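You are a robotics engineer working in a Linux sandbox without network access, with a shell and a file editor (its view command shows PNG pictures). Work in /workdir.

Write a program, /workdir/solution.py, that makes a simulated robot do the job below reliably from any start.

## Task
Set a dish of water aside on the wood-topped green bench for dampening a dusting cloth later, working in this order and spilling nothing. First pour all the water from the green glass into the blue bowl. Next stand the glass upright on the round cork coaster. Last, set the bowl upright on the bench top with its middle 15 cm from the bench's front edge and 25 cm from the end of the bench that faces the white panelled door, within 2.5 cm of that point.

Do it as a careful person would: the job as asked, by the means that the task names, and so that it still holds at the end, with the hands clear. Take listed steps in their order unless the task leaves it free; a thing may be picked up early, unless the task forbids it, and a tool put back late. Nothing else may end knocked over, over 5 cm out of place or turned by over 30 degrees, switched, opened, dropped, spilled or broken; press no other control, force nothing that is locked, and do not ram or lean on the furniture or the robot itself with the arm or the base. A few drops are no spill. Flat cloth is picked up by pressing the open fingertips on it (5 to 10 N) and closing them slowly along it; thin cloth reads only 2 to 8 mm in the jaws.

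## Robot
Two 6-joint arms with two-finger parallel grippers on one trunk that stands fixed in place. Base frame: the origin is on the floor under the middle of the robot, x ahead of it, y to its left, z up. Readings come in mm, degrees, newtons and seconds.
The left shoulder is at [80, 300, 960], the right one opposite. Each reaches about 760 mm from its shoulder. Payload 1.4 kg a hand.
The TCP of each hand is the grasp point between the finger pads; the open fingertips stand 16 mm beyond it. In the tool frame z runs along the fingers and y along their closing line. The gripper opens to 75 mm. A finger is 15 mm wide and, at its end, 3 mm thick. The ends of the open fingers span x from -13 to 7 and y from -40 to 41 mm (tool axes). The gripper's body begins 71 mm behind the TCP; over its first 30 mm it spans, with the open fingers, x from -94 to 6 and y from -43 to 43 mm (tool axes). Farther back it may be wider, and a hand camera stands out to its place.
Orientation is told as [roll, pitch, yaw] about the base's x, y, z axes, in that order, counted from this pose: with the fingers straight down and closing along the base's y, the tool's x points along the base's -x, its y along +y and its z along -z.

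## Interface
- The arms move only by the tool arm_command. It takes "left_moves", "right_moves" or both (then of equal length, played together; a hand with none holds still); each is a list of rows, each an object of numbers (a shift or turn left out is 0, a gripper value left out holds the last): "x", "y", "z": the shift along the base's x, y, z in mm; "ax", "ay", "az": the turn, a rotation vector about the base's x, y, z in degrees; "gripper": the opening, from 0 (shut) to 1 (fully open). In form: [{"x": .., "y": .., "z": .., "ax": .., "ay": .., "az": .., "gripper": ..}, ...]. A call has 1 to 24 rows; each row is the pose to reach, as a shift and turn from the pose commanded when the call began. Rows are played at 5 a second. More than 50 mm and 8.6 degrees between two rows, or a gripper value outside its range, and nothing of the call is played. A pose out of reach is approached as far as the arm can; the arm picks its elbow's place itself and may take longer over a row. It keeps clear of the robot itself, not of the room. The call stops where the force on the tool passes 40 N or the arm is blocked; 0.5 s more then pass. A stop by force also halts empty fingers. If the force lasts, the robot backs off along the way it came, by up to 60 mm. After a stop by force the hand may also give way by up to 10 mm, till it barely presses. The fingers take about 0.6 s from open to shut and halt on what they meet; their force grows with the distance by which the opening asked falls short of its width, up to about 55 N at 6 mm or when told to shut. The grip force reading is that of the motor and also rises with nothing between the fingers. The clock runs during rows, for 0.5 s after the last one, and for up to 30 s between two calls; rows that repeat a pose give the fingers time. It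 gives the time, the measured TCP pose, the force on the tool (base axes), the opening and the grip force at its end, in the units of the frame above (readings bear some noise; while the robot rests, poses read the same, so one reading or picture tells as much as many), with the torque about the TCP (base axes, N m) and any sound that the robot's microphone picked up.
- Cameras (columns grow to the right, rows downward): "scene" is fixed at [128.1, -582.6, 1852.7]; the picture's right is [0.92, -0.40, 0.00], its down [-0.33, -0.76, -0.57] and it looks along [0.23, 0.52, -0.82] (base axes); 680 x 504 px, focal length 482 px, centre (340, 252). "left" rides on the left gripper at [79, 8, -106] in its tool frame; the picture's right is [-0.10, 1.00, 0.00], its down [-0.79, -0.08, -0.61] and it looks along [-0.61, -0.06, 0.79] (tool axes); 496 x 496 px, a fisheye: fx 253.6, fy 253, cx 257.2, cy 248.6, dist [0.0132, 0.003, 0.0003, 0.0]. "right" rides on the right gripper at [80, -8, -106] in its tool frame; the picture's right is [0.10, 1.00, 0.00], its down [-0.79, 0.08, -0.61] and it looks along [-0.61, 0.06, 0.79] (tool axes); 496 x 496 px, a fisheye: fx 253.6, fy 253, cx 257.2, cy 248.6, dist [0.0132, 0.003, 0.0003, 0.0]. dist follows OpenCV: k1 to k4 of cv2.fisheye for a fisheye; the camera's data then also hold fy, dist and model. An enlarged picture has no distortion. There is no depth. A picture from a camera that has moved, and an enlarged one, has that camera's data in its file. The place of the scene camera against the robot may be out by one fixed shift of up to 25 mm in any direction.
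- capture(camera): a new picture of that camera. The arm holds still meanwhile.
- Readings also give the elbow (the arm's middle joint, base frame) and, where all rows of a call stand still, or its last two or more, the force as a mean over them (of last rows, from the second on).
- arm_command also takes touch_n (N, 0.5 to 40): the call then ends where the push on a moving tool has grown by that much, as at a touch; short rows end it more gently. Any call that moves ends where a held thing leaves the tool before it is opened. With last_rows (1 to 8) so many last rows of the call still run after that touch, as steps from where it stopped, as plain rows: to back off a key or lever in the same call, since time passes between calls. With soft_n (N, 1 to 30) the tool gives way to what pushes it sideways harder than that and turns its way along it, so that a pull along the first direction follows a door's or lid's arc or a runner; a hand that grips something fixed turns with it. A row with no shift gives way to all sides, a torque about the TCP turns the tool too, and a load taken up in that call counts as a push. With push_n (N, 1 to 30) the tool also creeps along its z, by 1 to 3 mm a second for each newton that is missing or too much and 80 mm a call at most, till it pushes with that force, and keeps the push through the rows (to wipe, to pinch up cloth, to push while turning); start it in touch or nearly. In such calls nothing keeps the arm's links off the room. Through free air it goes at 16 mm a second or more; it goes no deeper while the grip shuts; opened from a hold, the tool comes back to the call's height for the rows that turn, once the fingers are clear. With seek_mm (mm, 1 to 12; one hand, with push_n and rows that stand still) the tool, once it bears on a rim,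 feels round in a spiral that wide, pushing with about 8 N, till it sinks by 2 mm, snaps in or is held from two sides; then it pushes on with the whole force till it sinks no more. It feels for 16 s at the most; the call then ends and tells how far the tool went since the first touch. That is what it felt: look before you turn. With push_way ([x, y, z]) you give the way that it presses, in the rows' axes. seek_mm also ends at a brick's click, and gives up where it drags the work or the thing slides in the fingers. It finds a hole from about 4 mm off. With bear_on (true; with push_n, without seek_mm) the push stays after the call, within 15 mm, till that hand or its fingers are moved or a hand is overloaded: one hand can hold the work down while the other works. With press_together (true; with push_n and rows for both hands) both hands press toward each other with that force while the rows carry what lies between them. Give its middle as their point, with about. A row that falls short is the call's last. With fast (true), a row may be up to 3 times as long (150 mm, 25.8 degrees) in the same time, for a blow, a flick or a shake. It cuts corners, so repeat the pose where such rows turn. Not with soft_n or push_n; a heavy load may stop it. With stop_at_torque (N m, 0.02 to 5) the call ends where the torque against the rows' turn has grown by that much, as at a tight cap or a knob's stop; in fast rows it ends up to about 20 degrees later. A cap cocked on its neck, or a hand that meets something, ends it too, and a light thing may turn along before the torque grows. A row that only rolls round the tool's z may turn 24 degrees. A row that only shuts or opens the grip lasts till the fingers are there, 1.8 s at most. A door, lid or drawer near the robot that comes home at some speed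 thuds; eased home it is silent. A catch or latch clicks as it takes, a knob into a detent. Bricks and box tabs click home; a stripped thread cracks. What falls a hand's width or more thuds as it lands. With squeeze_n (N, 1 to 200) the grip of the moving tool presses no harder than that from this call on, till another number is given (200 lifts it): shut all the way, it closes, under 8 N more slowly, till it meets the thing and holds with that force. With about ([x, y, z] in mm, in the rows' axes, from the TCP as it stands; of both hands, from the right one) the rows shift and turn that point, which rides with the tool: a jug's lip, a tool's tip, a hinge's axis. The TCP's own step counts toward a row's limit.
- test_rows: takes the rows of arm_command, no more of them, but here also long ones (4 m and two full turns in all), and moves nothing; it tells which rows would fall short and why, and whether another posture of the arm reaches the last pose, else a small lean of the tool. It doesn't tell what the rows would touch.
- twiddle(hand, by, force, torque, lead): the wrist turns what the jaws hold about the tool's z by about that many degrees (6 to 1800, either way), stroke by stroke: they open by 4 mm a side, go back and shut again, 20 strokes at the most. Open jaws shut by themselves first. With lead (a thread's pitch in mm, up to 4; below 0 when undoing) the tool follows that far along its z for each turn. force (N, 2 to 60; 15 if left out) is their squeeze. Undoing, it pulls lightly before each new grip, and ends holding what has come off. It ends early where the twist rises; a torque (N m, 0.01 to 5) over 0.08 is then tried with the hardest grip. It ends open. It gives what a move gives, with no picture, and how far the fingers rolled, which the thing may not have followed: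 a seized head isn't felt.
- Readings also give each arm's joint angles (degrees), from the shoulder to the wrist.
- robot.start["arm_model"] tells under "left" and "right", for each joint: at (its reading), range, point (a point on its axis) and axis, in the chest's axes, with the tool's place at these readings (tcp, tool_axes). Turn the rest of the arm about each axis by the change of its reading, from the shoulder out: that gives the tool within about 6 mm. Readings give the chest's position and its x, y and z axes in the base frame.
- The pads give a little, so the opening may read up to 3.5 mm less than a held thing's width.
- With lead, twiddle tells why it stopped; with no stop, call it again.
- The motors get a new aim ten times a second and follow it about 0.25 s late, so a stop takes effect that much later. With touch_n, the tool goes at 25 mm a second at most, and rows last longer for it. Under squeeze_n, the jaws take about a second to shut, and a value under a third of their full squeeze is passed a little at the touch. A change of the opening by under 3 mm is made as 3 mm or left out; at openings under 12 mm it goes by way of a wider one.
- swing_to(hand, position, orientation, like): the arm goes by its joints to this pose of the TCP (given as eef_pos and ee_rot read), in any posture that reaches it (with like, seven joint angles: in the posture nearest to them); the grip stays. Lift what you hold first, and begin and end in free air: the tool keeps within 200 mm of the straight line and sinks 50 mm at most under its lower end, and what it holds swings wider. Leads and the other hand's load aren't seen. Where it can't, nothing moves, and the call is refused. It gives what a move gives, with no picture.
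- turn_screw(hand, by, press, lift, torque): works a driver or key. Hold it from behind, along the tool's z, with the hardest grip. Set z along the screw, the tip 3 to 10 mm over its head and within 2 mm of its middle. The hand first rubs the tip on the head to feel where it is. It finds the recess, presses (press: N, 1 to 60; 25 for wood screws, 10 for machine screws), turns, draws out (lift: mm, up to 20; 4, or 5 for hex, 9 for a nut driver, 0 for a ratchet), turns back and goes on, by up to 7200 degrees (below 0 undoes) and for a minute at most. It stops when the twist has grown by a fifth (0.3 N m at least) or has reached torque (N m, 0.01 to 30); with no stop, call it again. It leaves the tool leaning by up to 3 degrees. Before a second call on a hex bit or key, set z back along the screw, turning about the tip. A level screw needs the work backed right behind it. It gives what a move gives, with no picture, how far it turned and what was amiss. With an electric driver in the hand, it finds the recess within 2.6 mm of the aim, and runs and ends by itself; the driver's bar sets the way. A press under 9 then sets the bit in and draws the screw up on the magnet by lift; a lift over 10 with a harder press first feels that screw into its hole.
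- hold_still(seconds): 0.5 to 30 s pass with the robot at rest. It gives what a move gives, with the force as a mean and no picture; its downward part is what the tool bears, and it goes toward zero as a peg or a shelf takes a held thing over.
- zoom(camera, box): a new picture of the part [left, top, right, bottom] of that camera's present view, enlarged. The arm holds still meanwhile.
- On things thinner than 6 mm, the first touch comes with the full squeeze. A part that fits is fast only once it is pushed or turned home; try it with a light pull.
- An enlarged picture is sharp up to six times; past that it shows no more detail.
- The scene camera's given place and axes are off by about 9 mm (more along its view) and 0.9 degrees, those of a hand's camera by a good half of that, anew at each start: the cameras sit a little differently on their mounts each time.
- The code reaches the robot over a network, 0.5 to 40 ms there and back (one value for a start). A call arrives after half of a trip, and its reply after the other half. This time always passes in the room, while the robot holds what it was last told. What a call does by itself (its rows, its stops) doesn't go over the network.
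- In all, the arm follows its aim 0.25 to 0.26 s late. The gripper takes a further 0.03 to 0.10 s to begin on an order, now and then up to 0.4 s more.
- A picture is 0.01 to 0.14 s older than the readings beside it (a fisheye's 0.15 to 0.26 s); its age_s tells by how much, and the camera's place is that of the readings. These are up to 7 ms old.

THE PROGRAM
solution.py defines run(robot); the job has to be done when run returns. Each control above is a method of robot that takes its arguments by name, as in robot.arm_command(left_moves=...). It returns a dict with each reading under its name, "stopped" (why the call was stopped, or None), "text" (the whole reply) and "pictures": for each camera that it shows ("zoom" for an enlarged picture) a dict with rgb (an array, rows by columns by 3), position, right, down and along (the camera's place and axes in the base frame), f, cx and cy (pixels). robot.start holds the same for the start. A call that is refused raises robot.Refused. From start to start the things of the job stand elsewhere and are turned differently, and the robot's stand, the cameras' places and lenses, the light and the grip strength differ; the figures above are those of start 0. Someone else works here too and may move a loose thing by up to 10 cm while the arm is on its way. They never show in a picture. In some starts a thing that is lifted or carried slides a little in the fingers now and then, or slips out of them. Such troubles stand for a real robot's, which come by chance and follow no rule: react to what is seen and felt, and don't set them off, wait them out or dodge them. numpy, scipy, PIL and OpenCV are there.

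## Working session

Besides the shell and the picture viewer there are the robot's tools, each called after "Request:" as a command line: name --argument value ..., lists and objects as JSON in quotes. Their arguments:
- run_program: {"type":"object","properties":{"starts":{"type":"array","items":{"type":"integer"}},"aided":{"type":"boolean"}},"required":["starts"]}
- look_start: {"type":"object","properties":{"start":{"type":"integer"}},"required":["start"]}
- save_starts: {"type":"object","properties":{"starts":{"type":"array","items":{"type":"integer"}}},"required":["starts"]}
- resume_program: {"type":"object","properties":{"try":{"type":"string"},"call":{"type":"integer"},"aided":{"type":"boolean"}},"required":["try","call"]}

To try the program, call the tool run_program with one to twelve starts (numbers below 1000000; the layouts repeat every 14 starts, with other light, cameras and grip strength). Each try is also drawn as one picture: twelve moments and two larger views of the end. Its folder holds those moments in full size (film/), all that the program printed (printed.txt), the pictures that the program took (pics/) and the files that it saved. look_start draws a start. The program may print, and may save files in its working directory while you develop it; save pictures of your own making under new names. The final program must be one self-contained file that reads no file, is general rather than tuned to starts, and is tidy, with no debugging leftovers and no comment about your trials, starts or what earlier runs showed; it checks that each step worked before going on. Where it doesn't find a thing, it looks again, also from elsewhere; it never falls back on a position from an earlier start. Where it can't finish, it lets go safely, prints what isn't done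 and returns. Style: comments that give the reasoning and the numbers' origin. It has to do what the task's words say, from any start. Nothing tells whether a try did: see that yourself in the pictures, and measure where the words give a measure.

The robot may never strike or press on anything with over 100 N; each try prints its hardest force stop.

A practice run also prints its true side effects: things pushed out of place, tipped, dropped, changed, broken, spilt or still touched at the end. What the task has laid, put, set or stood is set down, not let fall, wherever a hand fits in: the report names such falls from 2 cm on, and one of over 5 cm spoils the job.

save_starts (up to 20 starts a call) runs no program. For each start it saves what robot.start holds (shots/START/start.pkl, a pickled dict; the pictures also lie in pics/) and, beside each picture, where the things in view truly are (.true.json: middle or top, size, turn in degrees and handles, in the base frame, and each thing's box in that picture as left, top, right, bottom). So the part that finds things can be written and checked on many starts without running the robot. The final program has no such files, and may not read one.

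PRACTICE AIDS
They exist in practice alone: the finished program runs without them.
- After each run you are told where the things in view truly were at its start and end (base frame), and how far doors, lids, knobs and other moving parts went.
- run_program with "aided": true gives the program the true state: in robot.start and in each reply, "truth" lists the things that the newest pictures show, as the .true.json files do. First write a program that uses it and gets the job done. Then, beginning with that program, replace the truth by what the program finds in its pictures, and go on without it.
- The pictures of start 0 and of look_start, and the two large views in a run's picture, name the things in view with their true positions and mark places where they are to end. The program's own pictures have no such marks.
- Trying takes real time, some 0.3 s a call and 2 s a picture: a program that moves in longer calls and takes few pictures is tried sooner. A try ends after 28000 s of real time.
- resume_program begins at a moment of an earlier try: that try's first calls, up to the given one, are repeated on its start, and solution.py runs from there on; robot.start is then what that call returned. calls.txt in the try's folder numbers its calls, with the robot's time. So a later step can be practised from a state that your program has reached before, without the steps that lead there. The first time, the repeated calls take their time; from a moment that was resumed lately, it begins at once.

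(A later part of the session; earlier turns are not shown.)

```bash
cd /workdir; cat src/b_arm.py
```

```text
# ---------------------------------------------------------------- the arms

# Link sizes and joint ranges of robot.start["arm_model"]. The joints are counted here as base
# yaw, shoulder, elbow, wrist pitch, wrist swing and roll, with the same signs for both arms.
UPPER_ARM = 264.0
FOREARM = np.array([245.0, 0.0, 60.0])
WRIST_LINK = 74.0
WRIST_TO_TCP = np.array([44.0, 0.0, 166.3])
JOINT_LOW = np.array([-140.0, -88.0, 14.0, -88.0, -88.0, -118.0])  # elbow 14 = stretched straight
JOINT_HIGH = np.array([140.0, 118.0, 175.0, 88.0, 88.0, 118.0])

# How far the joints trail their command: N m per radian under a load, and degrees by friction
# (about two thirds of the lag read in free moves, so that making up for it never overshoots).
STIFFNESS = np.array([80.0, 80.0, 80.0, 13.5, 11.0, 11.0])
FRICTION = np.array([0.2, 0.35, 0.55, 0.45, 0.3, 0.3])

ROW_MM, ROW_DEGREES, CALL_ROWS = 45.0, 8.0, 24  # just inside the limits of arm_command
JAW_MM = 75.0


class Posture:
    """Forward kinematics of one arm (side +1 left, -1 right) for any number of joint sets."""

    def __init__(self, side, q, shift=0.0):
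        yaw, lean, bend, pitch, swing, roll = np.moveaxis(np.asarray(q, float), -1, 0)
        self.side = side
        self.plane = about(2, yaw)
        self.shoulder = np.array([60.0, 300.0 * side, 960.0]) + shift + 20 * self.plane[..., 0]
        self.elbow = self.shoulder + UPPER_ARM * (self.plane @ about(1, lean))[..., 2]
        self.wrist = self.elbow + self.plane @ about(1, lean + bend - 90) @ FOREARM
        self.link = self.plane @ about(1, lean + bend + pitch - 90)
        self.knuckle = self.wrist + WRIST_LINK * self.link[..., 0]
        self.axes = self.link @ about(2, swing) @ tool_axes(0, 0) @ about(2, roll)
        self.tcp = self.knuckle + self.axes @ WRIST_TO_TCP

    def joints(self):
        """A point on each joint's axis, and that axis."""
        across = self.plane[..., 1]
        points = (self.shoulder - 20 * self.plane[..., 0], self.shoulder, self.elbow, self.wrist,
                  self.knuckle, self.knuckle)
        axes = (self.plane[..., 2], across, across, across, self.link[..., 2], self.axes[..., 2])
        return np.stack(points, -2), np.stack(axes, -2)

    def balls(self, width):
        """Middles and radii of balls that cover the hand (as in hand_balls) and then the arm."""
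        hand = hand_balls(self.side, width)
        links = [(self.knuckle + 60 * self.link[..., 2], 45), (self.wrist, 50), (self.elbow, 55)]
        links += [(self.wrist + k / 5 * (self.elbow - self.wrist), 44) for k in range(1, 5)]
        links += [(self.elbow + k / 4 * (self.shoulder - self.elbow), 48) for k in range(1, 5)]
        middles = [placed(self.tcp, self.axes, hand[:, :3]), np.stack([link[0] for link in links], -2)]
        return np.concatenate(middles, -2), np.r_[hand[:, 3], [link[1] for link in links]]


FINGER_BALLS, GRIPPER_BALLS, HAND_BALLS = 14, 27, 32  # the first so many balls of an arm


def hand_balls(side, width):
    """Rows of x, y, z, radius in the tool frame: the given sizes of the gripper, and its looks."""
    finger = [(-3, 2, 7, 10), (-10, 5, -10, 15), (-8, 10, -32, 16), (-35, 8, -30, 16),
              (-10, 14, -52, 17), (-42, 14, -52, 17), (-80, 14, -55, 17)]
    fingers = [(x, sign * (y + width / 2), z, radius) for sign in (1, -1) for x, y, z, radius in finger]
    rail = [(x, y, -78, 19) for x in (-8, -46, -84) for y in (-32, 0, 32)]
    motor = [(-44, 0, -115, 34), (-44, 0, -145, 34), (-44, 0, -175, 42), (-84, 0, -100, 22)]
    camera = [(x, 4 * side, -124, 12) for x in (5, 25, 45, 65)] + [(88, 8 * side, -120, 17)]
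    return np.array(fingers + rail + motor + camera, float)


def joints_for(side, tcp, axes):
    """Inverse kinematics, elbow up; NaN where a pose is too far away."""
    knuckle = tcp - axes @ WRIST_TO_TCP - np.array([60.0, 300.0 * side, 960.0])
    yaw = azimuth_of(knuckle)
    fingers = apply(about(2, -yaw), axes[..., 2])
    swing = np.degrees(np.arcsin(np.clip(fingers[..., 1], -1, 1)))
    dip = np.arctan2(-fingers[..., 2], fingers[..., 0])
    out = norm(knuckle[..., :2]) - WRIST_LINK * np.cos(dip) - 20
    up = knuckle[..., 2] + WRIST_LINK * np.sin(dip)
    span, fore = np.hypot(out, up), norm(FOREARM)
    with np.errstate(invalid="ignore"):
        lift = np.arccos((UPPER_ARM ** 2 + span ** 2 - fore ** 2) / (2 * UPPER_ARM * span))
        inner = np.arccos((UPPER_ARM ** 2 + fore ** 2 - span ** 2) / (2 * UPPER_ARM * fore))
    lean = 90 - np.degrees(np.arctan2(up, out) + lift)
    bend = 180 + np.degrees(math.atan2(FOREARM[2], FOREARM[0]) - inner)
    unrolled = tool_axes(yaw, np.degrees(dip))[..., 0]
    roll = np.degrees(np.arctan2(-np.sum(unrolled * axes[..., 1], -1), np.sum(unrolled * axes[..., 0], -1)))
    return np.stack(np.broadcast_arrays(yaw, lean, bend, np.degrees(dip) - lean - bend + 90, swing, roll), -1)


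def joint_room(q):
    """Degrees to the nearest end of a joint's range; negative for a pose that cannot be taken."""
    return np.nan_to_num(np.minimum(q - JOINT_LOW, JOINT_HIGH - q).min(-1), nan=-99)


def resample(side, path, step_mm, step_degrees):
    """A joint path cut into rows of even pace that start and end gently."""
    path = np.asarray(path, float)
    knots = np.arange(len(path))
    fine = np.linspace(0, knots[-1], 20 * knots[-1] + 1)
    dense = np.stack([np.interp(fine, knots, column) for column in path.T], -1)
    pose = Posture(side, dense)
    shift = norm(np.diff(pose.tcp, axis=0)) / step_mm
    twist = norm(turn_of(pose.axes[1:] @ pose.axes[:-1].transpose(0, 2, 1))) / step_degrees
    done = np.r_[0, np.cumsum(np.maximum(shift, twist) + 1e-9)]
    count = int(math.ceil(done[-1])) + 2
    pace = np.minimum(np.minimum(np.arange(1, count + 1), np.arange(count, 0, -1)), 3)
    marks = np.cumsum(pace) / pace.sum() * done[-1]
    return np.stack([np.interp(marks, done, column) for column in dense.T], -1)


class Link:
    """The robot, and its newest readings."""

    def __init__(self, robot):
        self.robot = robot
        self.readings = robot.start

    def call(self, name, **arguments):
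        reply = getattr(self.robot, name)(**arguments)
        if "left_eef_pos" in reply:
            self.readings = reply
        return reply


class Arm:
    """Moves one arm so that its readings, not just its commands, follow a path of joint angles."""

    def __init__(self, link, name):
        self.link, self.name = link, name
        self.side = 1 if name == "left" else -1
        self.commanded = self.pose
        self.weight = 0.0  # of what the hand carries ...
        self.weight_at = np.zeros(3)  # ... and where it acts, tool frame
        self.trim = np.zeros(6)  # joint lag that the sag model leaves unexplained
        self.offset, self.shift = np.zeros(6), np.zeros(3)  # true against read: joints, and the whole arm

    @property
    def pose(self):
        readings = self.link.readings
        axes = Rotation.from_euler("xyz", readings[self.name + "_ee_rot"], degrees=True).as_matrix()
        return np.array(readings[self.name + "_eef_pos"], float), axes @ FINGERS_DOWN

    @property
    def q(self):
        angles = np.array(self.link.readings[self.name + "_joint angles"], float)
        mirror = self.side
        return np.array([-mirror * angles[0], angles[1], angles[3], angles[4],
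                         mirror * (angles[5] - 90), -mirror * angles[6]])

    @property
    def width(self):
        return self.link.readings[self.name + "_gripper_width"]

    def posture(self, q=None):
        """Where the arm truly is at the joint readings q."""
        return Posture(self.side, (self.q if q is None else q) + self.offset, self.shift)

    def joints_for(self, tcp, axes):
        """The joint readings at which the tool truly has this pose."""
        return joints_for(self.side, tcp - self.shift, axes) - self.offset

    def sag(self, q):
        """Degrees by which each joint gives way per newton carried."""
        pose = Posture(self.side, q)
        points, axes = pose.joints()
        lever = ((pose.tcp + pose.axes @ self.weight_at)[..., None, :] - points) / 1000
        return np.degrees(np.sum(axes * np.cross(lever, -UP), -1) / STIFFNESS)

    def _call(self, name, **arguments):
        stopped = self.link.call(name, **arguments)["stopped"]
        if stopped:
            # The robot has moved its command to where the tool was then, so a load has sunk
            # since, and may have come to rest on something.
            self.commanded, self.trim, self.weight = None, np.zeros(6), 0.7 * self.weight
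            raise Interrupted(stopped)

    def _swing(self, q):
        """Rows count from the commanded pose; where that is not known, an absolute move sets it."""
        pose = Posture(self.side, q)
        angles = Rotation.from_matrix(pose.axes @ FINGERS_DOWN).as_euler("xyz", degrees=True)
        try:
            self._call("swing_to", hand=self.name, position=pose.tcp.tolist(), orientation=angles.tolist(),
                       like=list(self.link.readings[self.name + "_joint angles"]))
            self.commanded = pose.tcp, pose.axes
        except self.link.robot.Refused:
            self.commanded = self.pose

    def _command(self, targets):
        """Play commanded joint sets as rows, splitting any step that is too long for one row."""
        targets = np.clip(targets, JOINT_LOW + 0.5, JOINT_HIGH - 0.5)
        if self.commanded is None:
            self._swing(targets[0])
        poses = [self.commanded]
        for q in targets:
            pose = Posture(self.side, q)
            tcp, axes = poses[-1]
            shift, twist = pose.tcp - tcp, turn_of(pose.axes @ axes.T)
            parts = int(max(norm(shift) / ROW_MM, norm(twist) / ROW_DEGREES)) + 1
            poses += [(tcp + shift * k / parts, turn(twist * k / parts) @ axes) for k in range(1, parts + 1)]
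        for chunk in np.array_split(np.arange(1, len(poses)), math.ceil((len(poses) - 1) / CALL_ROWS)):
            tcp, axes = self.commanded
            rows = [dict(zip(("x", "y", "z", "ax", "ay", "az"),
                             np.r_[poses[k][0] - tcp, turn_of(poses[k][1] @ axes.T)].tolist())) for k in chunk]
            self._call("arm_command", **{self.name + "_moves": rows})
            self.commanded = poses[chunk[-1]]

    def play(self, rows, weight=None):
        """Follow joint sets, one a row, with the weight borne changing evenly to the one given."""
        rows = np.asarray(rows, float)
        weights = np.linspace(self.weight, self.weight if weight is None else weight, len(rows) + 1)[1:]
        sags = weights[:, None] * self.sag(rows)
        aims = rows - sags - self.trim
        lead, leads = np.zeros(6), []  # each joint is led by its friction while it moves
        for step in np.diff(np.vstack([self.q, rows]), axis=0):
            lead = np.clip(lead + 4 * step, -FRICTION, FRICTION)
            leads.append(lead)
        targets = aims + leads
        for piece in np.array_split(np.arange(len(rows)), math.ceil(len(rows) / (CALL_ROWS - 3))):
            last = piece[-1]
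            # At the end the lead comes off, or the joint would creep on. But a call that ends with
            # the tool truly 80 mm off its command counts as blocked; where the sag comes near to
            # that, the arm is left to hang in its friction, which bears about half a newton.
            tail = [targets[last], aims[last]]
            if norm(Posture(self.side, aims[last]).tcp - self.posture(rows[last]).tcp) > 55:
                tail = [targets[last], targets[last], aims[last] + 0.7 * np.clip(sags[last], -FRICTION, FRICTION)]
            self.weight = weights[last]
            self._command(np.vstack([targets[piece], tail]))

    def miss(self, q):
        """How far the tool is from the pose of q; a degree counts as 2 mm, as at the hand's camera."""
        pose, (tcp, axes) = Posture(self.side, q), self.pose
        return max(norm(pose.tcp - tcp), 2 * norm(turn_of(pose.axes @ axes.T)))

    def settle(self, q, within):
        for _ in range(3):
            if self.miss(q) <= within:
                return
            self.learn(q)
            self.play([q])

    def learn(self, q):
        """Take the lag behind q into account: first as a wrong weight, the rest joint by joint."""
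        lag = np.clip(self.q - q, -4, 4)
        if self.weight:
            sag = self.sag(q)
            extra = float(sag @ lag / (sag @ sag))
            self.weight = max(self.weight + extra, 0.1)
            lag = lag - extra * sag
        self.trim = np.clip(self.trim + 0.8 * lag, -2.5, 2.5)

    def move(self, path, step_mm=30, step_degrees=6, within=None):
        """Go along a joint path from where the arm is."""
        path = np.vstack([self.q, np.reshape(path, (-1, 6))])
        if not self.weight and np.abs(path[-1] - path[0]).max() > 20:
            self.trim = np.zeros(6)
        self.play(resample(self.side, path, step_mm, step_degrees))
        if within:
            self.settle(path[-1], within)

    def grip(self, width):
        self._call("arm_command", **{self.name + "_moves": [{"gripper": width / JAW_MM}] * 2})
```

```bash
cd /workdir; sed -n 1,420p src/c_sight.py
```

```text
# ---------------------------------------------------------------- what things look like

# The bench frame has its origin on the top at the front corner by the door, x to the wall and y
# along the front edge. The robot faces the bench, with the door to its right. Sizes of the
# furniture and of the things are measured from their outlines in pictures.
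BENCH_HEIGHT, BENCH_DEPTH, BENCH_SLAB = 900.0, 576.5, 30.0
WORK_LENGTH = 1150.0  # of the bench from the door end that is within the arms' reach

# Straight stretches of an open finger's outline as its hand's camera sees it, tool frame.
FINGER_EDGES = np.array([[(-33.4, 37.5, -21.7), (-12.0, 37.5, 9.8)],
                         [(6.5, 39.9, 12.9), (6.5, 43.5, -7.6)],
                         [(6.5, 46.0, -16.3), (6.5, 56.6, -41.7)]])

# A tint is a set of weights on log red, green and blue that gives more inside an outline than
# outside it, and the pixels by which the blurred edge then reads too far in.
WOOD_TINT, FINGER_TINT = ((1.0, -1.0, 0.0), 0.4), ((-0.1, -0.1, -0.1), 0.0)


class Thing:
    """A round thing, given as rings of (radius, height)."""

    def __init__(self, name, rings, tint):
        self.name, self.rings, self.tint = name, np.array(rings, float), tint
        self.radius, self.height = self.rings.max(0)
        self.flat = self.height < 10
        self.holder = None  # the arm in whose tool frame its pose is kept, else the base frame
        self.rest = np.eye(3)  # its axes in that frame, but for a small estimated tilt
        self.known = False
        self.seen = self.missed = False  # in the last look: found; place in plain view but empty

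    def surface(self, count):
        return np.concatenate([radius * circle(count) + height * UP for radius, height in self.rings])

    def rim_points(self, feet, axes, eye):
        """For many poses at once, 24 points round the outline and the way out of it at each."""
        middle, axes = feet + axes * self.height / 2, axes[:, None]
        ray = unit(middle - eye)[:, None]
        side = unit(np.cross(ray, axes) + 1e-9)
        turns = circle(12) @ about(2, 15).T
        out = turns[:, :1] * side + turns[:, 1:2] * np.cross(side, ray)
        along = np.sum(out * axes, -1, keepdims=True)
        radial = out - along * axes
        rings = self.rings[np.argmax(along * self.rings[:, 1] + norm(radial)[..., None] * self.rings[:, 0], -1)]
        points = feet[:, None] + rings[..., 1:] * axes + rings[..., :1] * unit(radial)
        if self.flat:
            out = radial
        points, out = (np.concatenate([a, (a + np.roll(a, 1, 1)) / 2], 1) for a in (points, unit(out)))
        if self.flat:
            return middle[:, None] + self.radius * unit(out) + axes * self.height / 2, unit(out)
        return points, unit(out)

    def outline(self, eye, count=48):
        """Points evenly spread along the outline seen from eye, and its direction there; own frame."""
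        points = self.surface(72)
        ahead = unit(points.mean(0) - eye)
        side = unit(np.cross(ahead, UP) + 1e-9)
        depth = np.maximum((points - eye) @ ahead, 1.0)
        flat = (points - eye) @ np.transpose([side, np.cross(ahead, side)]) / depth[:, None]
        hull = cv2.convexHull((1000 * flat).astype(np.float32), returnPoints=False)[:, 0]
        following = np.roll(hull, -1)
        done = np.r_[0, np.cumsum(norm(flat[following] - flat[hull]))]
        part, k = np.modf(np.interp((np.arange(count) + 0.5) / count * done[-1], done, np.arange(len(done))))
        start, end = points[hull[k.astype(int)]], points[following[k.astype(int)]]
        return start + part[:, None] * (end - start), end - start


def colour_maps(logs, wood):
    """How much each pixel looks like each thing, 0 to 1.

    Hues are log ratios counted from those of the bench's wood, which takes out the camera's
    colour cast. As (green/red, blue/green) they are about: glass (0.5, 0), bowl (0.55, 0.75),
    the can's print (1, 0.4), its lid and all that is grey (0.25, 0.35), cupboard (0.37, 0.3).
    Cork is barely yellower than the wood, but brighter, and is told by the step at its rim.
    """
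    green, blue = logs[..., 1] - logs[..., 0] - wood[0], logs[..., 2] - logs[..., 1] - wood[1]
    return {"bench": ramp(green, 0.16, 0.06),
            "glass": ramp(green - blue, 0.1, 0.25) * ramp(blue, 0.32, 0.2),
            "bowl": ramp(blue, 0.42, 0.58) * ramp(green, 0.1, 0.3),
            "can": ramp(blue, 0.15, 0.25) * ramp(blue, 0.6, 0.5) * (0.8 + 0.2 * ramp(green, 0.45, 0.7)),
            "coaster": (logs[..., 1] + 2 * np.clip(green, -0.1, 0.08)) / 0.15}


class View:
    """One picture, with its lens."""

    def __init__(self, camera, picture, wood=None):
        self.camera = camera
        self.origin = np.array(picture["position"], float)
        self.axes = Rotation.from_matrix(np.transpose([picture[k] for k in ("right", "down", "along")])).as_matrix()
        self.focus = np.array([picture["f"], picture.get("fy", picture["f"])])
        self.centre = np.array([picture["cx"], picture["cy"]])
        self.bend = picture["dist"] if picture.get("model") == "fisheye" else None
        # The blur takes out the grain, and the 4 keeps the logarithms of dark pixels tame.
        self.colour = cv2.GaussianBlur(picture["rgb"].astype(np.float32), (0, 0), 0.7) + 4
        if self.bend is not None:
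            rows, columns = np.indices(self.colour.shape[:2])
            self.colour[np.hypot(columns - self.centre[0], rows - self.centre[1]) > 280] = np.nan  # unlit corners
        logs = np.log(self.colour)
        if wood is None:  # the bench is the reddest wide surface in the room
            hues = np.diff(logs[np.isfinite(logs[..., 0])], axis=-1)
            wood = np.median(hues[hues[:, 0] < np.percentile(hues[:, 0], 4) + 0.06], 0).astype(np.float32)
        self.wood = wood
        self.maps = colour_maps(logs, wood)

    def pixels(self, rays):
        across, depth = rays[..., :2], rays[..., 2:]
        if self.bend is None:
            return self.centre + self.focus * across / np.maximum(depth, 1e-3 * norm(rays)[..., None])
        radius = norm(across)[..., None] + 1e-12
        angle = np.arctan2(radius, depth)
        return self.centre + self.focus * across / radius * angle * np.polyval([*self.bend[::-1], 1], angle ** 2)

    def sample(self, image, rays):
        """Values of an image along rays given as a table; NaN outside the picture."""
        return cv2.remap(image, self.pixels(rays).astype(np.float32), None, cv2.INTER_LINEAR,
                         borderMode=cv2.BORDER_CONSTANT, borderValue=(np.nan,) * 4)

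    def edges(self, rays, normals, spans, tint):
        """Pixels outward along each normal to where the tint steps down; NaN where it doesn't."""
        half = int(2 * spans.max()) + 7
        offsets = np.arange(-half, half + 1) / 2
        angles = offsets[:, None] / self.focus[0]
        colours = self.sample(self.colour, rays[:, None] * np.cos(angles) + normals[:, None] * np.sin(angles))
        values = np.log(colours) @ tint[0]
        steps = np.nan_to_num(values[:, 2:-10] - values[:, 10:-2])
        nearness = np.exp(-(offsets[6:-6] / spans[:, None]) ** 2) * (np.abs(offsets[6:-6]) <= spans[:, None])
        rows, best = np.arange(len(rays)), np.argmax(steps * nearness, 1)
        # Colours mix linearly across a blurred edge, so the share of the inner one places it finely.
        window = colours[rows[:, None], best[:, None] + np.arange(13)]
        window = window - window[:, -1:]
        share = np.sum(window * window[:, :1], -1) / (np.sum(window[:, :1] ** 2, -1) + 1e-6)
        found = offsets[best + 6] + (np.clip(share, 0, 1).sum(1) - 6.5) / 2 + tint[1]
        return np.where(steps[rows, best] > 0.07, found, np.nan)


# ---------------------------------------------------------------- where things are

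class Belief:
    """A joint Gaussian estimate of named groups of numbers."""

    def __init__(self):
        self.mean, self.cov, self.index = np.zeros(0), np.zeros((0, 0)), {}

    def copy(self):
        twin = Belief()
        twin.mean, twin.cov, twin.index = self.mean.copy(), self.cov.copy(), self.index
        return twin

    def reset(self, name, mean, sigma):
        if name not in self.index:
            self.index[name] = np.arange(len(sigma)) + len(self.mean)
            self.mean, self.cov = np.pad(self.mean, (0, len(sigma))), np.pad(self.cov, (0, len(sigma)))
        i = self.index[name]
        self.mean[i] = mean
        self.cov[i] = self.cov[:, i] = 0
        self.blur(name, sigma)

    def blur(self, name, sigma):
        """Allow for changes: one spread for each number, or rows of numbers that change together."""
        changes = np.diag(sigma) if np.ndim(sigma) == 1 else sigma
        self.cov[np.ix_(self.index[name], self.index[name])] += changes.T @ changes

    def given(self, slopes, values, weights):
        """The estimate after measurements values = slopes @ numbers, and how badly they fit it."""
        known = np.linalg.inv(self.cov)
        surprise = values - slopes @ self.mean
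        after = self.copy()
        after.cov = np.linalg.inv(known + (slopes.T * weights) @ slopes)
        step = after.cov @ (slopes.T @ (weights * surprise))
        after.mean += step
        return after, step @ known @ step + weights @ (surprise - slopes @ step) ** 2


# Spreads of a thing's foot (x, y, z) and tilt (two angles): as a search places it, and of a change.
STANDING_FOUND, STANDING_MOVED = np.array([6, 6, 0.3, 0.05, 0.05]), np.array([50, 50, 0.3, 0.05, 0.05])
HELD_FOUND = np.array([2, 3, 2, 1.5, 1.5])


class World:
    """Keeps one estimate of the bench, the things, the cameras' mounts and the arms' errors.

    An arm's readings are off by some degrees in each joint and by a shift of the whole arm.
    The bench's edges and the things' outlines, seen from several postures, tell these errors,
    and the fingers' outlines tell how each camera sits on its hand.
    """

    def __init__(self, link, arms):
        self.link, self.arms = link, {arm.name: arm for arm in arms}
        self.glass = Thing("glass", [(27.7, -1), (33.9, 131)], ((-1.0, 1.4, -0.4), 0.9))
        self.bowl = Thing("bowl", [(29, 0), (42, 12), (54, 22), (57, 32), (65.2, 63)], ((-0.5, 0.0, 0.5), 0.45))
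        self.can = Thing("can", [(31.6, 7), (32.7, 105), (26.7, 123)], ((-1.0, 1.0, 0.0), 0.0))
        self.coaster = Thing("coaster", [(48, 5.5)], ((-1.0, 2.0, 0.0), 0.5))
        self.things = [self.glass, self.bowl, self.can, self.coaster]
        self.front_known = self.end_known = False
        self.wood, self.mounts, self.last_q = {}, {}, {}
        self.belief = Belief()
        self.belief.reset("bench", (400, -450, 0), (200, 200, 1))  # front, end, yaw
        self.belief.reset("scene", 0, (15, 15, 15, 0.8, 0.8, 0.8))  # shift, turn
        for arm in arms:
            (tcp, axes), view = arm.pose, View(arm.name, link.robot.start["pictures"][arm.name])
            self.mounts[arm.name] = (view.origin - tcp) @ axes, axes.T @ view.axes
            self.last_q[arm.name] = arm.q
            self.belief.reset(arm.name, 0, (0.7, 0.6, 0.7, 3, 2, 2.5, 12, 6, 5))  # joints, shift
            self.belief.reset(arm.name + " camera", 0, (5, 5, 5, 0.4, 0.4, 0.4))
        for thing in self.things:
            self.belief.reset(thing.name, 0, STANDING_MOVED)

    # Frames are (origin, axes), worked out for the estimate or for a whole table of its variants.

    def numbers(self, name, state=None):
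        return (self.belief.mean if state is None else state)[..., self.belief.index[name]]

    def frame(self, body, state=None):
        """Of the bench, a tool or a thing."""
        numbers = self.numbers(body if isinstance(body, str) else body.name, state)
        if body == "bench":
            return numbers * [1, 1, 0] + BENCH_HEIGHT * UP, about(2, numbers[..., 2])
        if isinstance(body, Arm):
            posture = Posture(body.side, body.q + numbers[..., :6], numbers[..., 6:])
            return posture.tcp, posture.axes
        foot, axes = self.own_pose(body, state)
        if body.holder:
            tcp, tool = self.frame(body.holder, state)
            return tcp + apply(tool, foot), tool @ axes
        return foot, axes

    def own_pose(self, thing, state=None):
        numbers = self.numbers(thing.name, state)
        return numbers[..., :3], thing.rest @ about(0, numbers[..., 3]) @ about(1, numbers[..., 4])

    def foot(self, thing):
        return self.frame(thing)[0].copy()

    def in_bench(self, points):
        origin, axes = self.frame("bench")
        return (points - origin) @ axes

    def on_bench(self, x, y):
        origin, axes = self.frame("bench")
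        return origin + np.multiply.outer(x, axes[:, 0]) + np.multiply.outer(y, axes[:, 1])

    def ground(self, points):
        """The points dropped onto the bench, or onto the coaster where that lies under them."""
        points = np.array(points, float)
        on_coaster = self.coaster.known & (norm((points - self.foot(self.coaster))[..., :2]) < self.coaster.radius)
        points[..., 2] = BENCH_HEIGHT + self.coaster.height * on_coaster
        return points

    def camera(self, view, state=None):
        if view.camera == "scene":
            numbers = self.numbers("scene", state)
            return view.origin + numbers[..., :3], turn(numbers[..., 3:]) @ view.axes
        numbers = self.numbers(view.camera + " camera", state)
        (tcp, tool), (place, axes) = self.frame(self.arms[view.camera], state), self.mounts[view.camera]
        return tcp + apply(tool, place + numbers[..., :3]), tool @ turn(numbers[..., 3:]) @ axes

    def rays(self, view, points):
        origin, axes = self.camera(view)
        return (points - origin) @ axes

    def attach(self, thing, arm, spin):
        """From now on the thing rides with this arm's tool; its own x now heads toward spin."""
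        foot, (tcp, tool) = self.foot(thing), self.frame(arm)
        thing.holder, thing.rest = arm, tool.T @ about(2, spin)
        self.belief.reset(thing.name, np.r_[(foot - tcp) @ tool, 0, 0], HELD_FOUND)

    def slips(self, thing):
        """How a held thing may shift between two looks: by 2.5 degrees about the pads, and by a mm or two."""
        foot, rest = self.own_pose(thing)
        swivel = 2.5 * np.r_[np.radians([foot[2], 0, -foot[0]]), rest[1, :2]]
        return np.array([swivel, np.r_[2 * rest[:, 2], 0, 0], *np.diag([0.7, 0.3, 0.7, 0.3, 0.3])])

    def detach(self, thing):
        """From now on the thing stands where it is."""
        foot = self.ground(self.foot(thing))
        thing.holder, thing.rest = None, np.eye(3)
        self.belief.reset(thing.name, np.r_[foot, 0, 0], STANDING_FOUND)

    def look(self, *cameras):
        """Take a picture with each camera and bring the estimate up to date."""
        for thing in self.things:
            thing.seen = thing.missed = False
            if thing.holder:
                self.belief.blur(thing.name, self.slips(thing))
        for arm in self.arms.values():
            # Play and bending change the errors a little from one posture to the next.
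            change = min(np.abs(arm.q - self.last_q[arm.name]).max() / 30, 1) ** 0.5
            self.belief.blur(arm.name, change * np.array([0.05, 0.05, 0.05, 0.15, 0.15, 0.15, 0.5, 0.5, 0.5]))
            self.last_q[arm.name] = arm.q
        for camera in cameras:
            view = View(camera, self.link.call("capture", camera=camera)["pictures"][camera], self.wood.get(camera))
            self.wood[camera] = view.wood
            self.study(view)
        for arm in self.arms.values():
            arm.offset, arm.shift = np.split(self.numbers(arm.name), [6])

    def study(self, view):
        if not self.front_known:
            self.front_known = self.find_bench_edge(view, 0)
            if not self.front_known:
                return
        prior = self.belief.copy()
        self.fit(view, [], prior)
        if not self.end_known and self.find_bench_edge(view, 1):
            self.end_known = True
            prior.mean[prior.index["bench"][1]] = self.numbers("bench")[1]
        new = [thing for thing in self.things if not thing.known]
        found = [thing for thing in self.things if self.search(view, thing, prior)]

        def loosened(things):
            belief = prior.copy()
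            for thing in things:
                belief.blur(thing.name, 6 * self.slips(thing) if thing.holder else STANDING_MOVED)
            return belief

        while True:
            # Every thing is first fitted as if it had been moved, so that a move cannot mislead the
            # fit. Then only those count as moved that the picture cannot be explained without:
            # chance lowers the misfit by 15 less than once in a hundred times.
            measured, support = self.fit(view, found, loosened(found))
            moved = [thing for thing in found if thing in new]
            while len(moved) < len(found):
                misfit = {thing: loosened(moved + [thing]).given(*measured)[1] for thing in found if thing not in moved}
                suspect = min(misfit, key=misfit.get)
                if loosened(moved).given(*measured)[1] - misfit[suspect] < 15:
                    break
                moved.append(suspect)
            self.stats = support, list(moved)
            # A new place is believed only where half the outline lies on the picture's edges; of a
            # held thing, the hand hides much.
            doubtful = [thing for thing in moved if support[thing] < (0.3 if thing.holder else 0.5)]
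            if not doubtful:
                break
            for thing in doubtful:
                found.remove(thing)
                thing.known = thing not in new
        self.belief = loosened(moved).given(*measured)[0]
        self.fit(view, found, loosened(moved), slacks=[0])
        for thing in found:
            thing.seen = True
            if not (thing.holder or thing.flat):
                self.belief.mean[self.belief.index[thing.name][:3]] = self.ground(self.foot(thing))

    def find_bench_edge(self, view, which):
        """Scan for the front edge (0) or the end (1): the line with wood on its inner side only."""
        shifts = np.arange(-300, 300, 5.0)[:, None]
        along = np.linspace(30, (WORK_LENGTH, BENCH_DEPTH - 100)[which], 40)
        depths, sides = self.depths(view), []
        for inward in (15, -20):
            place = (shifts + inward, along)
            rays = self.rays(view, self.on_bench(*np.broadcast_arrays(*(place[::-1] if which else place))))
            sides.append(np.where(view.sample(depths, rays) > norm(rays), view.sample(view.maps["bench"], rays), np.nan))
        score = np.nansum(sides[0] - sides[1], 1) / len(along)
        if score.max() < 0.3:
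            return False
        numbers = self.numbers("bench")
        numbers[which] += shifts[score > 0.9 * score.max()].mean()
        self.belief.mean[self.belief.index["bench"]] = numbers
        return True

    def depths(self, view, but=None):
        """For each pixel, how far away the robot or a thing other than but hides what lies behind."""
        outlines = []
        for arm in self.arms.values():
            middles, radii = Posture(arm.side, arm.q + self.numbers(arm.name)[:6], self.numbers(arm.name)[6:]).balls(arm.width)
            own = arm.name == view.camera
            rays, radii = self.rays(view, middles[:GRIPPER_BALLS if own else None]), radii[:GRIPPER_BALLS if own else None]
            ahead = unit(rays)[:, None]
            side = unit(np.cross(ahead, [0.1, 1, 0]))
            rims = circle(12)[:, :1] * side + circle(12)[:, 1:2] * np.cross(ahead, side)
            outlines += zip(norm(rays) * (not own), rays[:, None] + rims * (radii[:, None, None] + 3 * (not own)))
        for thing in self.things:
            if thing.known and thing is not but and not thing.flat:
                rays = self.rays(view, placed(*self.frame(thing), thing.surface(16) * [1.08, 1.08, 1.03]))
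                outlines.append((norm(rays.mean(0)), rays))
        depths = np.full(view.colour.shape[:2], 1e4, np.float32)
        for depth, rays in sorted(outlines, key=lambda outline: -outline[0]):
            if unit(rays)[:, 2].min() > -0.2:
                cv2.fillConvexPoly(depths, cv2.convexHull(view.pixels(rays).round().astype(np.int32)), depth)
        return depths

    def likeness(self, view, thing, feet, axes, depths):
        """For each pose, the step in the thing's colour across its outline, and the share of it in view."""
        eye = self.camera(view)[0]
        points, out = thing.rim_points(feet, axes, eye)
        distance = norm(feet + axes * thing.height / 2 - eye)[:, None]

        def colour(outward):
            rays = self.rays(view, points + outward * out)
            return np.where(view.sample(depths, rays) > distance, view.sample(view.maps[thing.name], rays), np.nan)

        # Inside it is tried at two depths, since one may fall on a stripe or a highlight.
        steps = np.clip(colour(-4) - colour(4) if thing.flat else np.fmax(colour(-6), colour(-17)) - colour(8), -1, 1)
        share = np.isfinite(steps).mean(1)
        # A small visible part proves little, however well it fits.
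        return np.nansum(steps, 1) / steps.shape[1] / np.maximum(share, 0.8 if thing.flat else 0.6), share

    def search(self, view, thing, prior):
        """Try the thing at all places where it may be by now, and start its fit from the best."""
        foot, rest = self.own_pose(thing)
        eye = self.camera(view)[0]
        if thing.holder:  # between two flat fingers it can slide and swivel in their plane
            if thing.holder.name != view.camera:
                changes = np.zeros((1, 3))
            else:
                changes = grid(np.arange(-40, 41, 5), np.arange(-40, 41, 5), np.arange(-30, 31, 6))
            swivels = about(1, changes[:, 2])
            feet, rests = swivels @ foot + changes[:, [0, 0, 1]] * [1, 0, 1], swivels @ rest
            tcp, tool = self.frame(thing.holder)
            poses = tcp + feet @ tool.T, rests[..., 2] @ tool.T
        else:
            if thing.known and norm(eye - foot) > 300 + 1.5 * (eye - foot)[2]:
                return False  # from low down and far off, a pixel's error would pass for a move
            pitch = 4 if thing.flat else 8
            if thing.known:  # someone may move it by 100 mm, and the view may be off by some more
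                offsets = grid(*[np.arange(-128, 129, pitch)] * 2)
                feet = foot + np.pad(offsets[norm(offsets) <= 128], ((0, 0), (0, 1)))
            else:
                feet = self.on_bench(*grid(np.arange(20, BENCH_DEPTH - 20, pitch), np.arange(20, WORK_LENGTH, pitch)).T)
```

```bash
cd /workdir; sed -n 420,530p src/c_sight.py; cat src/d_plan.py
```

```text
                feet = self.on_bench(*grid(np.arange(20, BENCH_DEPTH - 20, pitch), np.arange(20, WORK_LENGTH, pitch)).T)
            feet = feet[self.in_bench(feet)[:, 0] > 10]
            if not thing.flat:
                feet = self.ground(feet)
            poses = feet, np.tile(UP, (len(feet), 1))
        if not len(feet):
            return False
        depths = self.depths(view, thing)
        parts = [self.likeness(view, thing, poses[0][k:k + 4000], poses[1][k:k + 4000], depths)
                 for k in range(0, len(feet), 4000)]
        score, share = np.concatenate(parts, 1)
        if thing.flat:  # from low down or far off it is a mere line that the wood's grain can mimic
            steep = (eye - feet)[:, 2] / norm(eye - feet)
            clear = (steep > 0.3) & (steep * view.focus[0] * 2 * thing.radius / norm(eye - feet) > 14)
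            score, share = score * clear, share * clear
        self.debug = (feet, score, share)
        # A thing in plain view scores 0.7 to 1, chance patterns up to 0.6. At its old place less
        # will do, and the better that place fits, or the less of it shows, the more another needs.
        distance = norm(feet - foot) + (np.abs(changes[:, 2]) if thing.holder else 0)
        best, stay, same = np.argmax(score), np.argmax(score - 9 * (distance > 20)), np.argmin(distance)
        shown = share[same] if thing.known else 0
        if score[best] < 0.5 + 0.45 * max(score[stay] * thing.known, (1 - shown) / 2):
            best = stay
            thing.missed |= shown > 0.7 and score[stay] < 0.25
            if not thing.known or score[stay] < 0.4:
                return False
        elif shown > 0.7 and score[stay] < 0.25:
            thing.missed = True
        if thing.known and score[same] > 0.88 * score[best]:
            self.belief.blur(thing.name, self.slips(thing) if thing.holder else STANDING_FOUND / 2)
        elif thing.holder:
            tilt = rests[best, :, 2] @ thing.rest
            angles = -math.degrees(math.atan2(tilt[1], tilt[2])), math.degrees(math.asin(tilt[0]))
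            self.belief.reset(thing.name, np.r_[feet[best], angles], 2 * HELD_FOUND)
        else:
            near = (score > 0.9 * score[best]) & (norm(feet - feet[best]) < 30)
            self.belief.reset(thing.name, np.r_[feet[near, :2].mean(0), feet[best, 2], 0, 0], STANDING_FOUND)
            if thing.known:
                prior.mean[prior.index[thing.name][2]] = feet[best, 2]
            else:
                prior.reset(thing.name, self.numbers(thing.name), STANDING_FOUND)
        thing.known = True
        return True

    def outlines(self, view, things):
        """Edges to look for: body, points and directions in its frame, a point inside it, tint."""
        eye = self.camera(view)[0]
        over = self.in_bench(eye)
        # An edge that the camera sees from outside the bench shows the slab's lower rim.
        front, end = -BENCH_SLAB * (over[0] < 0), -BENCH_SLAB * (over[1] < 0)
        first = 20 if self.end_known else 250
        lines = [((0, first, front), (0, WORK_LENGTH, front))]
        if self.end_known:
            lines.append(((20, 0, end), (BENCH_DEPTH - 100, 0, end)))
        if view.camera != "scene":  # from above, a shelf hides the back edge
            lines.append(((BENCH_DEPTH, first, 0), (BENCH_DEPTH, 900, 0)))
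        for start, stop in np.array(lines, float):
            yield "bench", np.linspace(start, stop, 40), stop - start, np.array([BENCH_DEPTH / 2, 500, 0]), WOOD_TINT
        arm = self.arms.get(view.camera)
        if arm and arm.width > JAW_MM - 0.3 and not any(thing.holder for thing in self.things):
            for mirror in ([1, 1, 1], [1, -1, 1]):
                starts, stops = FINGER_EDGES[:, 0] * mirror, FINGER_EDGES[:, 1] * mirror
                yield (arm, np.linspace(starts, stops, 6).reshape(-1, 3), np.tile(stops - starts, (6, 1)),
                       np.array([-8.0, 44, -25]) * mirror, FINGER_TINT)
        for thing in things:
            foot, axes = self.frame(thing)
            yield (thing, *thing.outline((eye - foot) @ axes), thing.rings[:, 1].mean() * UP, thing.tint)

    def fit(self, view, things, prior, slacks=(12, 8, 4, 2, 0)):
        """Pull the outlines onto the picture's edges, searching only as far as the estimate is unsure.

        Gives the measurements, and for each outline the share of it that has an edge close by.
        """
        depths = {body: self.depths(view, body) for body in ["bench"] + things}
        self.edges, support = {}, {}
        for slack in slacks:  # pixels by which an edge may lie off without being taken for a stray one
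            mean = self.belief.mean
            variants = np.vstack([mean, mean + 1e-3 * np.eye(len(mean))])
            eyes, cameras = self.camera(view, variants)
            found = []
            for body, points, directions, inside, tint in self.outlines(view, things):
                origins, axes = self.frame(body, variants)
                origins, axes = apply(cameras.transpose(0, 2, 1), origins - eyes), cameras.transpose(0, 2, 1) @ axes
                rays = placed(origins, axes, points)
                distance, middle, rays = norm(rays[0]), origins[0] + axes[0] @ inside, unit(rays)
                normals = unit(np.cross(directions @ axes[0].T, rays[0]))
                normals *= -np.sign(normals @ middle)[:, None]
                slopes = np.sum((rays[1:] - rays[0]) * normals, -1).T * view.focus[0] / 1e-3
                unsure = np.sqrt(np.sum(slopes @ self.belief.cov * slopes, 1))
                offsets = view.edges(rays[0], normals, np.clip(3 * unsure, 3, 40), tint)
                use = np.isfinite(offsets)
                if not isinstance(body, Arm):
                    use &= view.sample(depths[body], rays[:1])[0] > (distance if body == "bench" else norm(middle))
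                # An edge is good to half a pixel and half a millimetre. Neighbours err alike, so
                # a whole outline counts as eight points.
                scatter = np.hypot(0.5, 0.5 * view.focus[0] / distance)
                support[body] = np.mean(use & (np.abs(offsets) < 2.5 * scatter))
                scatter = np.maximum(scatter, np.minimum(unsure, slack))
                found.append(np.c_[slopes, offsets + slopes @ mean, scatter, np.full(len(use), 8 / len(use))][use])
                self.edges[len(found)] = (body, rays[0][use], normals[use], offsets[use], points[use])
            found = np.vstack(found)
            slopes, (values, scatter, worth) = found[:, :-3], found[:, -3:].T
            for _ in range(4):  # stray edges lose their say
                weights = worth / (scatter ** 2 + (values - slopes @ self.belief.mean) ** 2 / 2)
                weights *= weights * scatter ** 2 / worth
                self.belief = prior.given(slopes, values, weights)[0]
        return (slopes, values, weights), support


# ---------------------------------------------------------------- where the arms can go

# What is built into the room, as boxes (low corner, high corner) in the bench frame.
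BENCH_BOX = np.array([(0, 0, -900), (BENCH_DEPTH, 3000, 0)])
FIXTURES = np.array([[(180, 962, 0), (550, 1105, 22)],  # the can press: its board,
                     [(208, 987, 0), (550, 1085, 112)],  # its body
                     [(440, 987, 0), (550, 1085, 600)],  # and its lever
                     [(70, 1195, 0), (560, 3000, 80)],  # the tools beyond it
                     [(BENCH_DEPTH, -900, -900), (900, 3000, 900)]])  # the wall
TRUNK_BOX = np.array([(-200, -450, 0), (145, 450, 895)])
MAST = np.array([-30.0, 0.0, 900.0]), 45.0, 1000.0  # foot, radius, height

THINGS_HEIGHT = 140.0  # over the tallest loose thing, the glass on the coaster
CARRY_HEIGHT = 22.0  # low, so that a thing that slips comes to no harm
STANDOFF = 80.0  # the open fingertips are then 30 mm clear of the glass
SPINS = np.arange(-170.0, 180.0, 10.0)

# The pour: tilt, and the lip's distance short of the bowl's middle and its height over the bench.
# The glass keeps 13 mm off the bowl's rim, and the lip is well inside that rim from 35 degrees on,
# before even a glass filled to 25 mm under its rim runs. At 112 degrees it drains completely.
POUR = np.array([(0, 88, 153), (18, 58, 143), (35, 36, 128), (60, 28, 108), (90, 22, 96), (112, 18, 96)], float)


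class Grip:
    """How a thing sits in a hand: its foot and its axes in the tool frame."""

    def __init__(self, arm, thing, foot, rest):
        self.arm, self.thing, self.foot, self.rest = arm, thing, foot, rest
        self.dip = math.degrees(math.asin(-rest[2, 2]))

    def joints(self, feet, spin, back=0.0, tilt=np.eye(3)):
        """With the thing at feet, turned by spin and then tilted, and the tool drawn back by a shift in its frame."""
        tool = tilt @ about(2, spin) @ self.rest.T
        return self.arm.joints_for(feet + apply(tool, back - self.foot), tool)

    def pouring(self, bowl, azimuth, spin, extra, tilts):
        """Joints at these tilts of a pour toward an azimuth, extra mm higher than the lowest."""
        short, height = (np.interp(tilts, POUR[:, 0], POUR[:, k])[..., None] for k in (1, 2))
        lips = bowl - short * heading(azimuth) + (height + np.expand_dims(extra * ramp(tilts, 0, 60), -1)) * UP
        tilt = about(2, azimuth) @ about(1, tilts) @ about(2, -azimuth)
        feet = lips - apply(tilt, self.thing.radius * heading(azimuth) + self.thing.height * UP)
        return self.joints(feet, spin, tilt=tilt)

    def skin(self):
        """Points all over the thing, tool frame."""
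        heights = np.linspace(*self.thing.rings[[0, -1], 1], 6)
        radii = np.interp(heights, self.thing.rings[:, 1], self.thing.rings[:, 0])
        return placed(self.foot, self.rest, np.concatenate([r * circle(12) + h * UP for r, h in zip(radii, heights)]))


def side_grips(arm, glass):
    """The flatter the hand, the farther it reaches, but the higher it must hold to keep its camera off the bench."""
    for dip, height in ((5, 104), (10, 95), (15, 86), (22, 80), (30, 80), (40, 84)):
        rest = tool_axes(0, dip).T
        yield Grip(arm, glass, rest @ (-height * UP), rest)


def rim_grips(arm, bowl):
    """One finger inside and one outside, flat on the wall (which leans 16 degrees), 14 mm under the rim."""
    for dip in (80, 65, 50, 38):
        for side in (1, -1):
            rest = (about(0, -16 * side) @ tool_axes(0, dip)).T
            yield Grip(arm, bowl, rest @ -np.array([0, 59.0 * side, 49.0]), rest)


def to_box(points, box):
    return norm(np.maximum(np.maximum(box[0] - points, points - box[1]), 0))


def to_post(points, foot, radius, height):
    across, above = norm((points - foot)[..., :2]) - radius, points[..., 2] - foot[2] - height
    return np.hypot(np.maximum(across, 0), np.maximum(above, 0)) + np.minimum(np.maximum(across, above), 0)


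def merit_of(room, paths):
    """Room counts, the more the scarcer it is, and a wrist that is swung or rolled far counts against."""
    swing, roll = np.nan_to_num(np.abs(paths[..., 4:]).max(1)).T
    return 12 * np.log(np.maximum(room, 1)) - (swing / 30) ** 2 - (roll / 70) ** 2


class Planner:
    """Chooses grips, pours and ways by the room that they leave."""

    def __init__(self, world):
        self.world = world
        self.random = np.random.default_rng(0)
        self.blind = True  # till the bench has been searched, anything may stand anywhere on it

    def gaps(self, arm, q, held=None, ignore=()):
        """For each joint set, the gap in mm to each obstacle, and last to the joints' limits.

        What is flat or belongs to the robot is well known, and counts as that much farther off.
        """
        q = np.reshape(q, (-1, 6))
        limits = 4 * np.minimum(joint_room(q), 78 - np.abs(np.nan_to_num(q[:, 4])))  # beyond, hand meets wrist
        able = limits > 0
        posture = arm.posture(q[able])
        middles, radii = posture.balls(JAW_MM)
        hand, upper_arm = middles[:, :HAND_BALLS], middles[:, -4:]
        own = norm(hand[:, :, None] - upper_arm[:, None]) - radii[-4:] - radii[:HAND_BALLS, None]
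        gaps = [own.min(-1) + 15, to_box(hand - arm.shift, TRUNK_BOX) - radii[:HAND_BALLS] + 15,
                to_box(self.world.in_bench(middles), BENCH_BOX) - radii + 20]
        if self.blind:
            gaps.append(to_box(self.world.in_bench(middles), BENCH_BOX + THINGS_HEIGHT * UP) - radii)
        if held:
            skin = placed(posture.tcp, posture.axes, held.skin())
            middles, radii = np.concatenate([middles, skin], 1), np.r_[radii, np.zeros(skin.shape[1])]
            gaps.append(to_box(self.world.in_bench(skin), BENCH_BOX) + 25)
            if self.world.coaster not in ignore:  # what slips over its edge would land askew
                apart = norm((posture.tcp + posture.axes @ held.foot - self.world.foot(self.world.coaster))[:, None, :2])
                gaps.append(apart - self.world.coaster.radius - held.thing.rings[0, 0] + 20)
        in_bench = self.world.in_bench(middles)
        gaps += [to_box(in_bench, box) - radii for box in FIXTURES] + [to_post(middles - arm.shift, *MAST) - radii]
        for thing in self.world.things:
            if thing.known and not thing.holder and thing not in ignore:
                gaps.append(to_post(middles, self.world.foot(thing), thing.radius, thing.height) - radii + 25 * thing.flat)
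        for other in self.world.arms.values():
            if other is not arm:
                theirs, sizes = other.posture().balls(JAW_MM)
                gaps.append((cdist(middles.reshape(-1, 3), theirs) - sizes).min(1).reshape(middles.shape[:2]) - radii - 10)
        table = np.full((len(q), len(gaps) + 1), -99.0)
        table[able] = np.column_stack([gap.min(1) for gap in gaps] + [limits[able]])
        return table

    def room(self, arm, q, held=None, ignore=()):
        """The least gap; over 50 mm, more is no better."""
        return np.minimum(self.gaps(arm, q, held, ignore).min(1), 50).reshape(np.shape(q)[:-1])

    def views(self, arm, target):
        """Joint sets, best first, that show the hand's camera a point from nearby, with the hand
        above all things, the arm out of the scene camera's lines of sight to them, and room left
        round the bowl for the other hand."""
        yaw, dip, distance = self.random.uniform((-80, 25, 280), (80, 70, 800), (1500, 3)).T
        axes = tool_axes(yaw, dip)
        q = arm.joints_for(target - distance[:, None] * axes[..., 2] - axes @ self.world.mounts[arm.name][0], axes)
        good = (self.room(arm, q) > 35) & ~self.low(arm, q)
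        q, distance = q[good], distance[good]
        middles, radii = arm.posture(q).balls(JAW_MM)
        merit = -distance / 20 - (q[:, 4] / 20) ** 2
        merit -= 40 * ramp((norm(middles - self.world.foot(self.world.bowl) - 150 * UP) - radii).min(1), 300, 200)
        eye = np.array(self.world.link.robot.start["pictures"]["scene"]["position"])
        for thing in self.world.things:
            if thing.known:
                aside = norm(np.cross(middles - eye, unit(self.world.foot(thing) - eye))) - radii
                merit -= 12 * ramp(aside.min(1), 70, 10)
        return q[np.argsort(-merit)]

    @staticmethod
    def low(arm, q):
        """Whether the hand is down among the things, where one that is moved could get in its way."""
        middles, radii = arm.posture(q).balls(JAW_MM)
        return (middles[..., 2] - radii)[..., :HAND_BALLS].min(-1) < BENCH_HEIGHT + THINGS_HEIGHT + 15

    def stands(self, grip, foot):
        """Ways to take or leave the thing at foot, best first: (merit, spin, way out in the tool frame)."""
        spins, steep = grid(SPINS, [angle for angle in (0, 30, 55) if grip.dip + angle < 90]).T
        ways = -about(1, steep)[..., 2]
        q = grip.joints(foot, spins[:, None], np.linspace(0, STANDOFF, 4)[:, None] * ways[:, None])
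        lifted = grip.joints(foot + CARRY_HEIGHT * UP, spins)
        room = np.minimum(self.room(grip.arm, q, ignore=[grip.thing]).min(1),
                          self.room(grip.arm, lifted, grip, [grip.thing, self.world.coaster]) + 10)
        merit = merit_of(room, q) - 0.05 * steep - 0.01 * np.abs(q[:, 0] - grip.arm.q).max(1)
        return [(merit[k], spins[k], ways[k]) for k in np.argsort(-merit) if room[k] > 4]

    def pours(self, grip):
        """Ways to pour, best first: (merit, azimuth, spin, extra height). The hand stays beside the stream."""
        spins, across, extra = grid(SPINS[::2], (-90, -75, -60, -45, 45, 60, 75, 90), (0, 10, 20)).T
        azimuths, bowl = spins - across, self.world.foot(self.world.bowl)
        q = grip.pouring(bowl, azimuths[:, None], spins[:, None], extra[:, None], np.linspace(0, POUR[-1, 0], 8))
        able = joint_room(q).min(1) > 3
        q, azimuths, spins, extra = q[able], azimuths[able], spins[able], extra[able]
        # The glass's own way past the bowl is set by POUR.
        room = np.minimum(self.room(grip.arm, q, ignore=[grip.thing]),
                          self.room(grip.arm, q, grip, [grip.thing, self.world.bowl])).min(1)
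        far = norm(bowl - 120 * heading(azimuths) - self.world.foot(grip.thing))
        merit = merit_of(room, q) - 0.3 * extra - 0.015 * far
        return [(merit[k], azimuths[k], spins[k], extra[k]) for k in np.argsort(-merit) if room[k] > 10]

    def route(self, arm, start, goal, stops, joints_of, held=None):
        """Shortest clear way from start to goal by way of any of the stops, as joint paths, one a leg.

        Legs are checked only once the shortest way uses them. Near its ends a way may have as
        little room as these have. None if there is no way.
        """
        states = np.vstack([start, goal, stops])
        q = joints_of(states)
        gaps, posture = self.gaps(arm, q, held), arm.posture(np.nan_to_num(q))
        marks = np.hstack([posture.tcp, posture.wrist / 2, posture.axes[..., 0] * 80])
        if gaps[1, -1] <= 0:
            return None

        def leg(a, b, margin):
            path = joints_of(np.linspace(states[a], states[b], int(norm(marks[a] - marks[b]) / 12) + 3))
            tcp = arm.posture(path).tcp
            need = np.minimum(*[gaps[end] - 3 + 0.15 * norm(tcp - posture.tcp[end])[:, None] for end in (0, 1)])
            return path if np.all(self.gaps(arm, path, held) >= np.minimum(need, margin)) else None

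        for margin in (35, 20, 10):
            usable = (gaps.min(1) >= margin) | (np.arange(len(states)) < 2)
            cost = np.where(usable & usable[:, None], cdist(marks, marks) + 50, np.inf)  # a stop costs 50 mm
            legs = {}
            for _ in range(300):
                distances, before = dijkstra(cost, indices=0, return_predecessors=True)
                if not np.isfinite(distances[1]):
                    break
                way = [1]
                while way[0]:
                    way.insert(0, before[way[0]])
                for a, b in zip(way, way[1:]):
                    if (a, b) not in legs:
                        legs[a, b] = leg(a, b, margin)
                    if legs[a, b] is None:
                        cost[a, b] = cost[b, a] = np.inf
                        break
                else:
                    return [legs[pair] for pair in zip(way, way[1:])]
        return None

    def free_route(self, arm, goal):
        """For the empty hand, by its joints."""
        ends = arm.posture(np.array([arm.q, goal]))
        stops = [arm.joints_for(ends.tcp + up * UP - back * ends.axes[..., 2], ends.axes)
                 for up, back in grid((0, 50, 110, 180), (0, 60))[1:]]
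        reach, azimuth, height, swing, dip = self.random.uniform((250, -70, 1030, -50, 0), (600, 70, 1330, 50, 80), (120, 5)).T
        tcp = np.array([60, 300 * arm.side, 0]) + reach[:, None] * heading(azimuth) + height[:, None] * UP
        stops.append(arm.joints_for(tcp, tool_axes(azimuth + swing, dip)))
        return self.route(arm, arm.q, goal, np.nan_to_num(np.vstack(stops)), lambda q: q)

    def carry_route(self, grip, foot, spin):
        """For a thing held upright; the stops are (x, y, z, spin). Over things only where there is no way round."""
        here, axes = self.world.frame(grip.thing)
        ends = np.array([np.r_[here, azimuth_of(axes[:, 0])], np.r_[foot, spin]])
        for heights in ([CARRY_HEIGHT], [CARRY_HEIGHT, 100, 170]):
            stops = ends[0] + self.random.uniform(0, 1, (150, 1)) * (ends[1] - ends[0])
            stops += self.random.normal(0, (70, 70, 0, 30), (150, 4))
            stops = np.vstack([np.repeat(ends, 8, 0), stops])
            stops[:, 2] = BENCH_HEIGHT + self.random.choice(heights, len(stops))
            over_bench = self.world.in_bench(stops[:, :3])[:, :2].min(1) > grip.thing.radius
            legs = self.route(grip.arm, *ends, stops[over_bench], lambda s: grip.joints(s[:, :3], s[:, 3]), grip)
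            if legs:
                return legs
        return None
```

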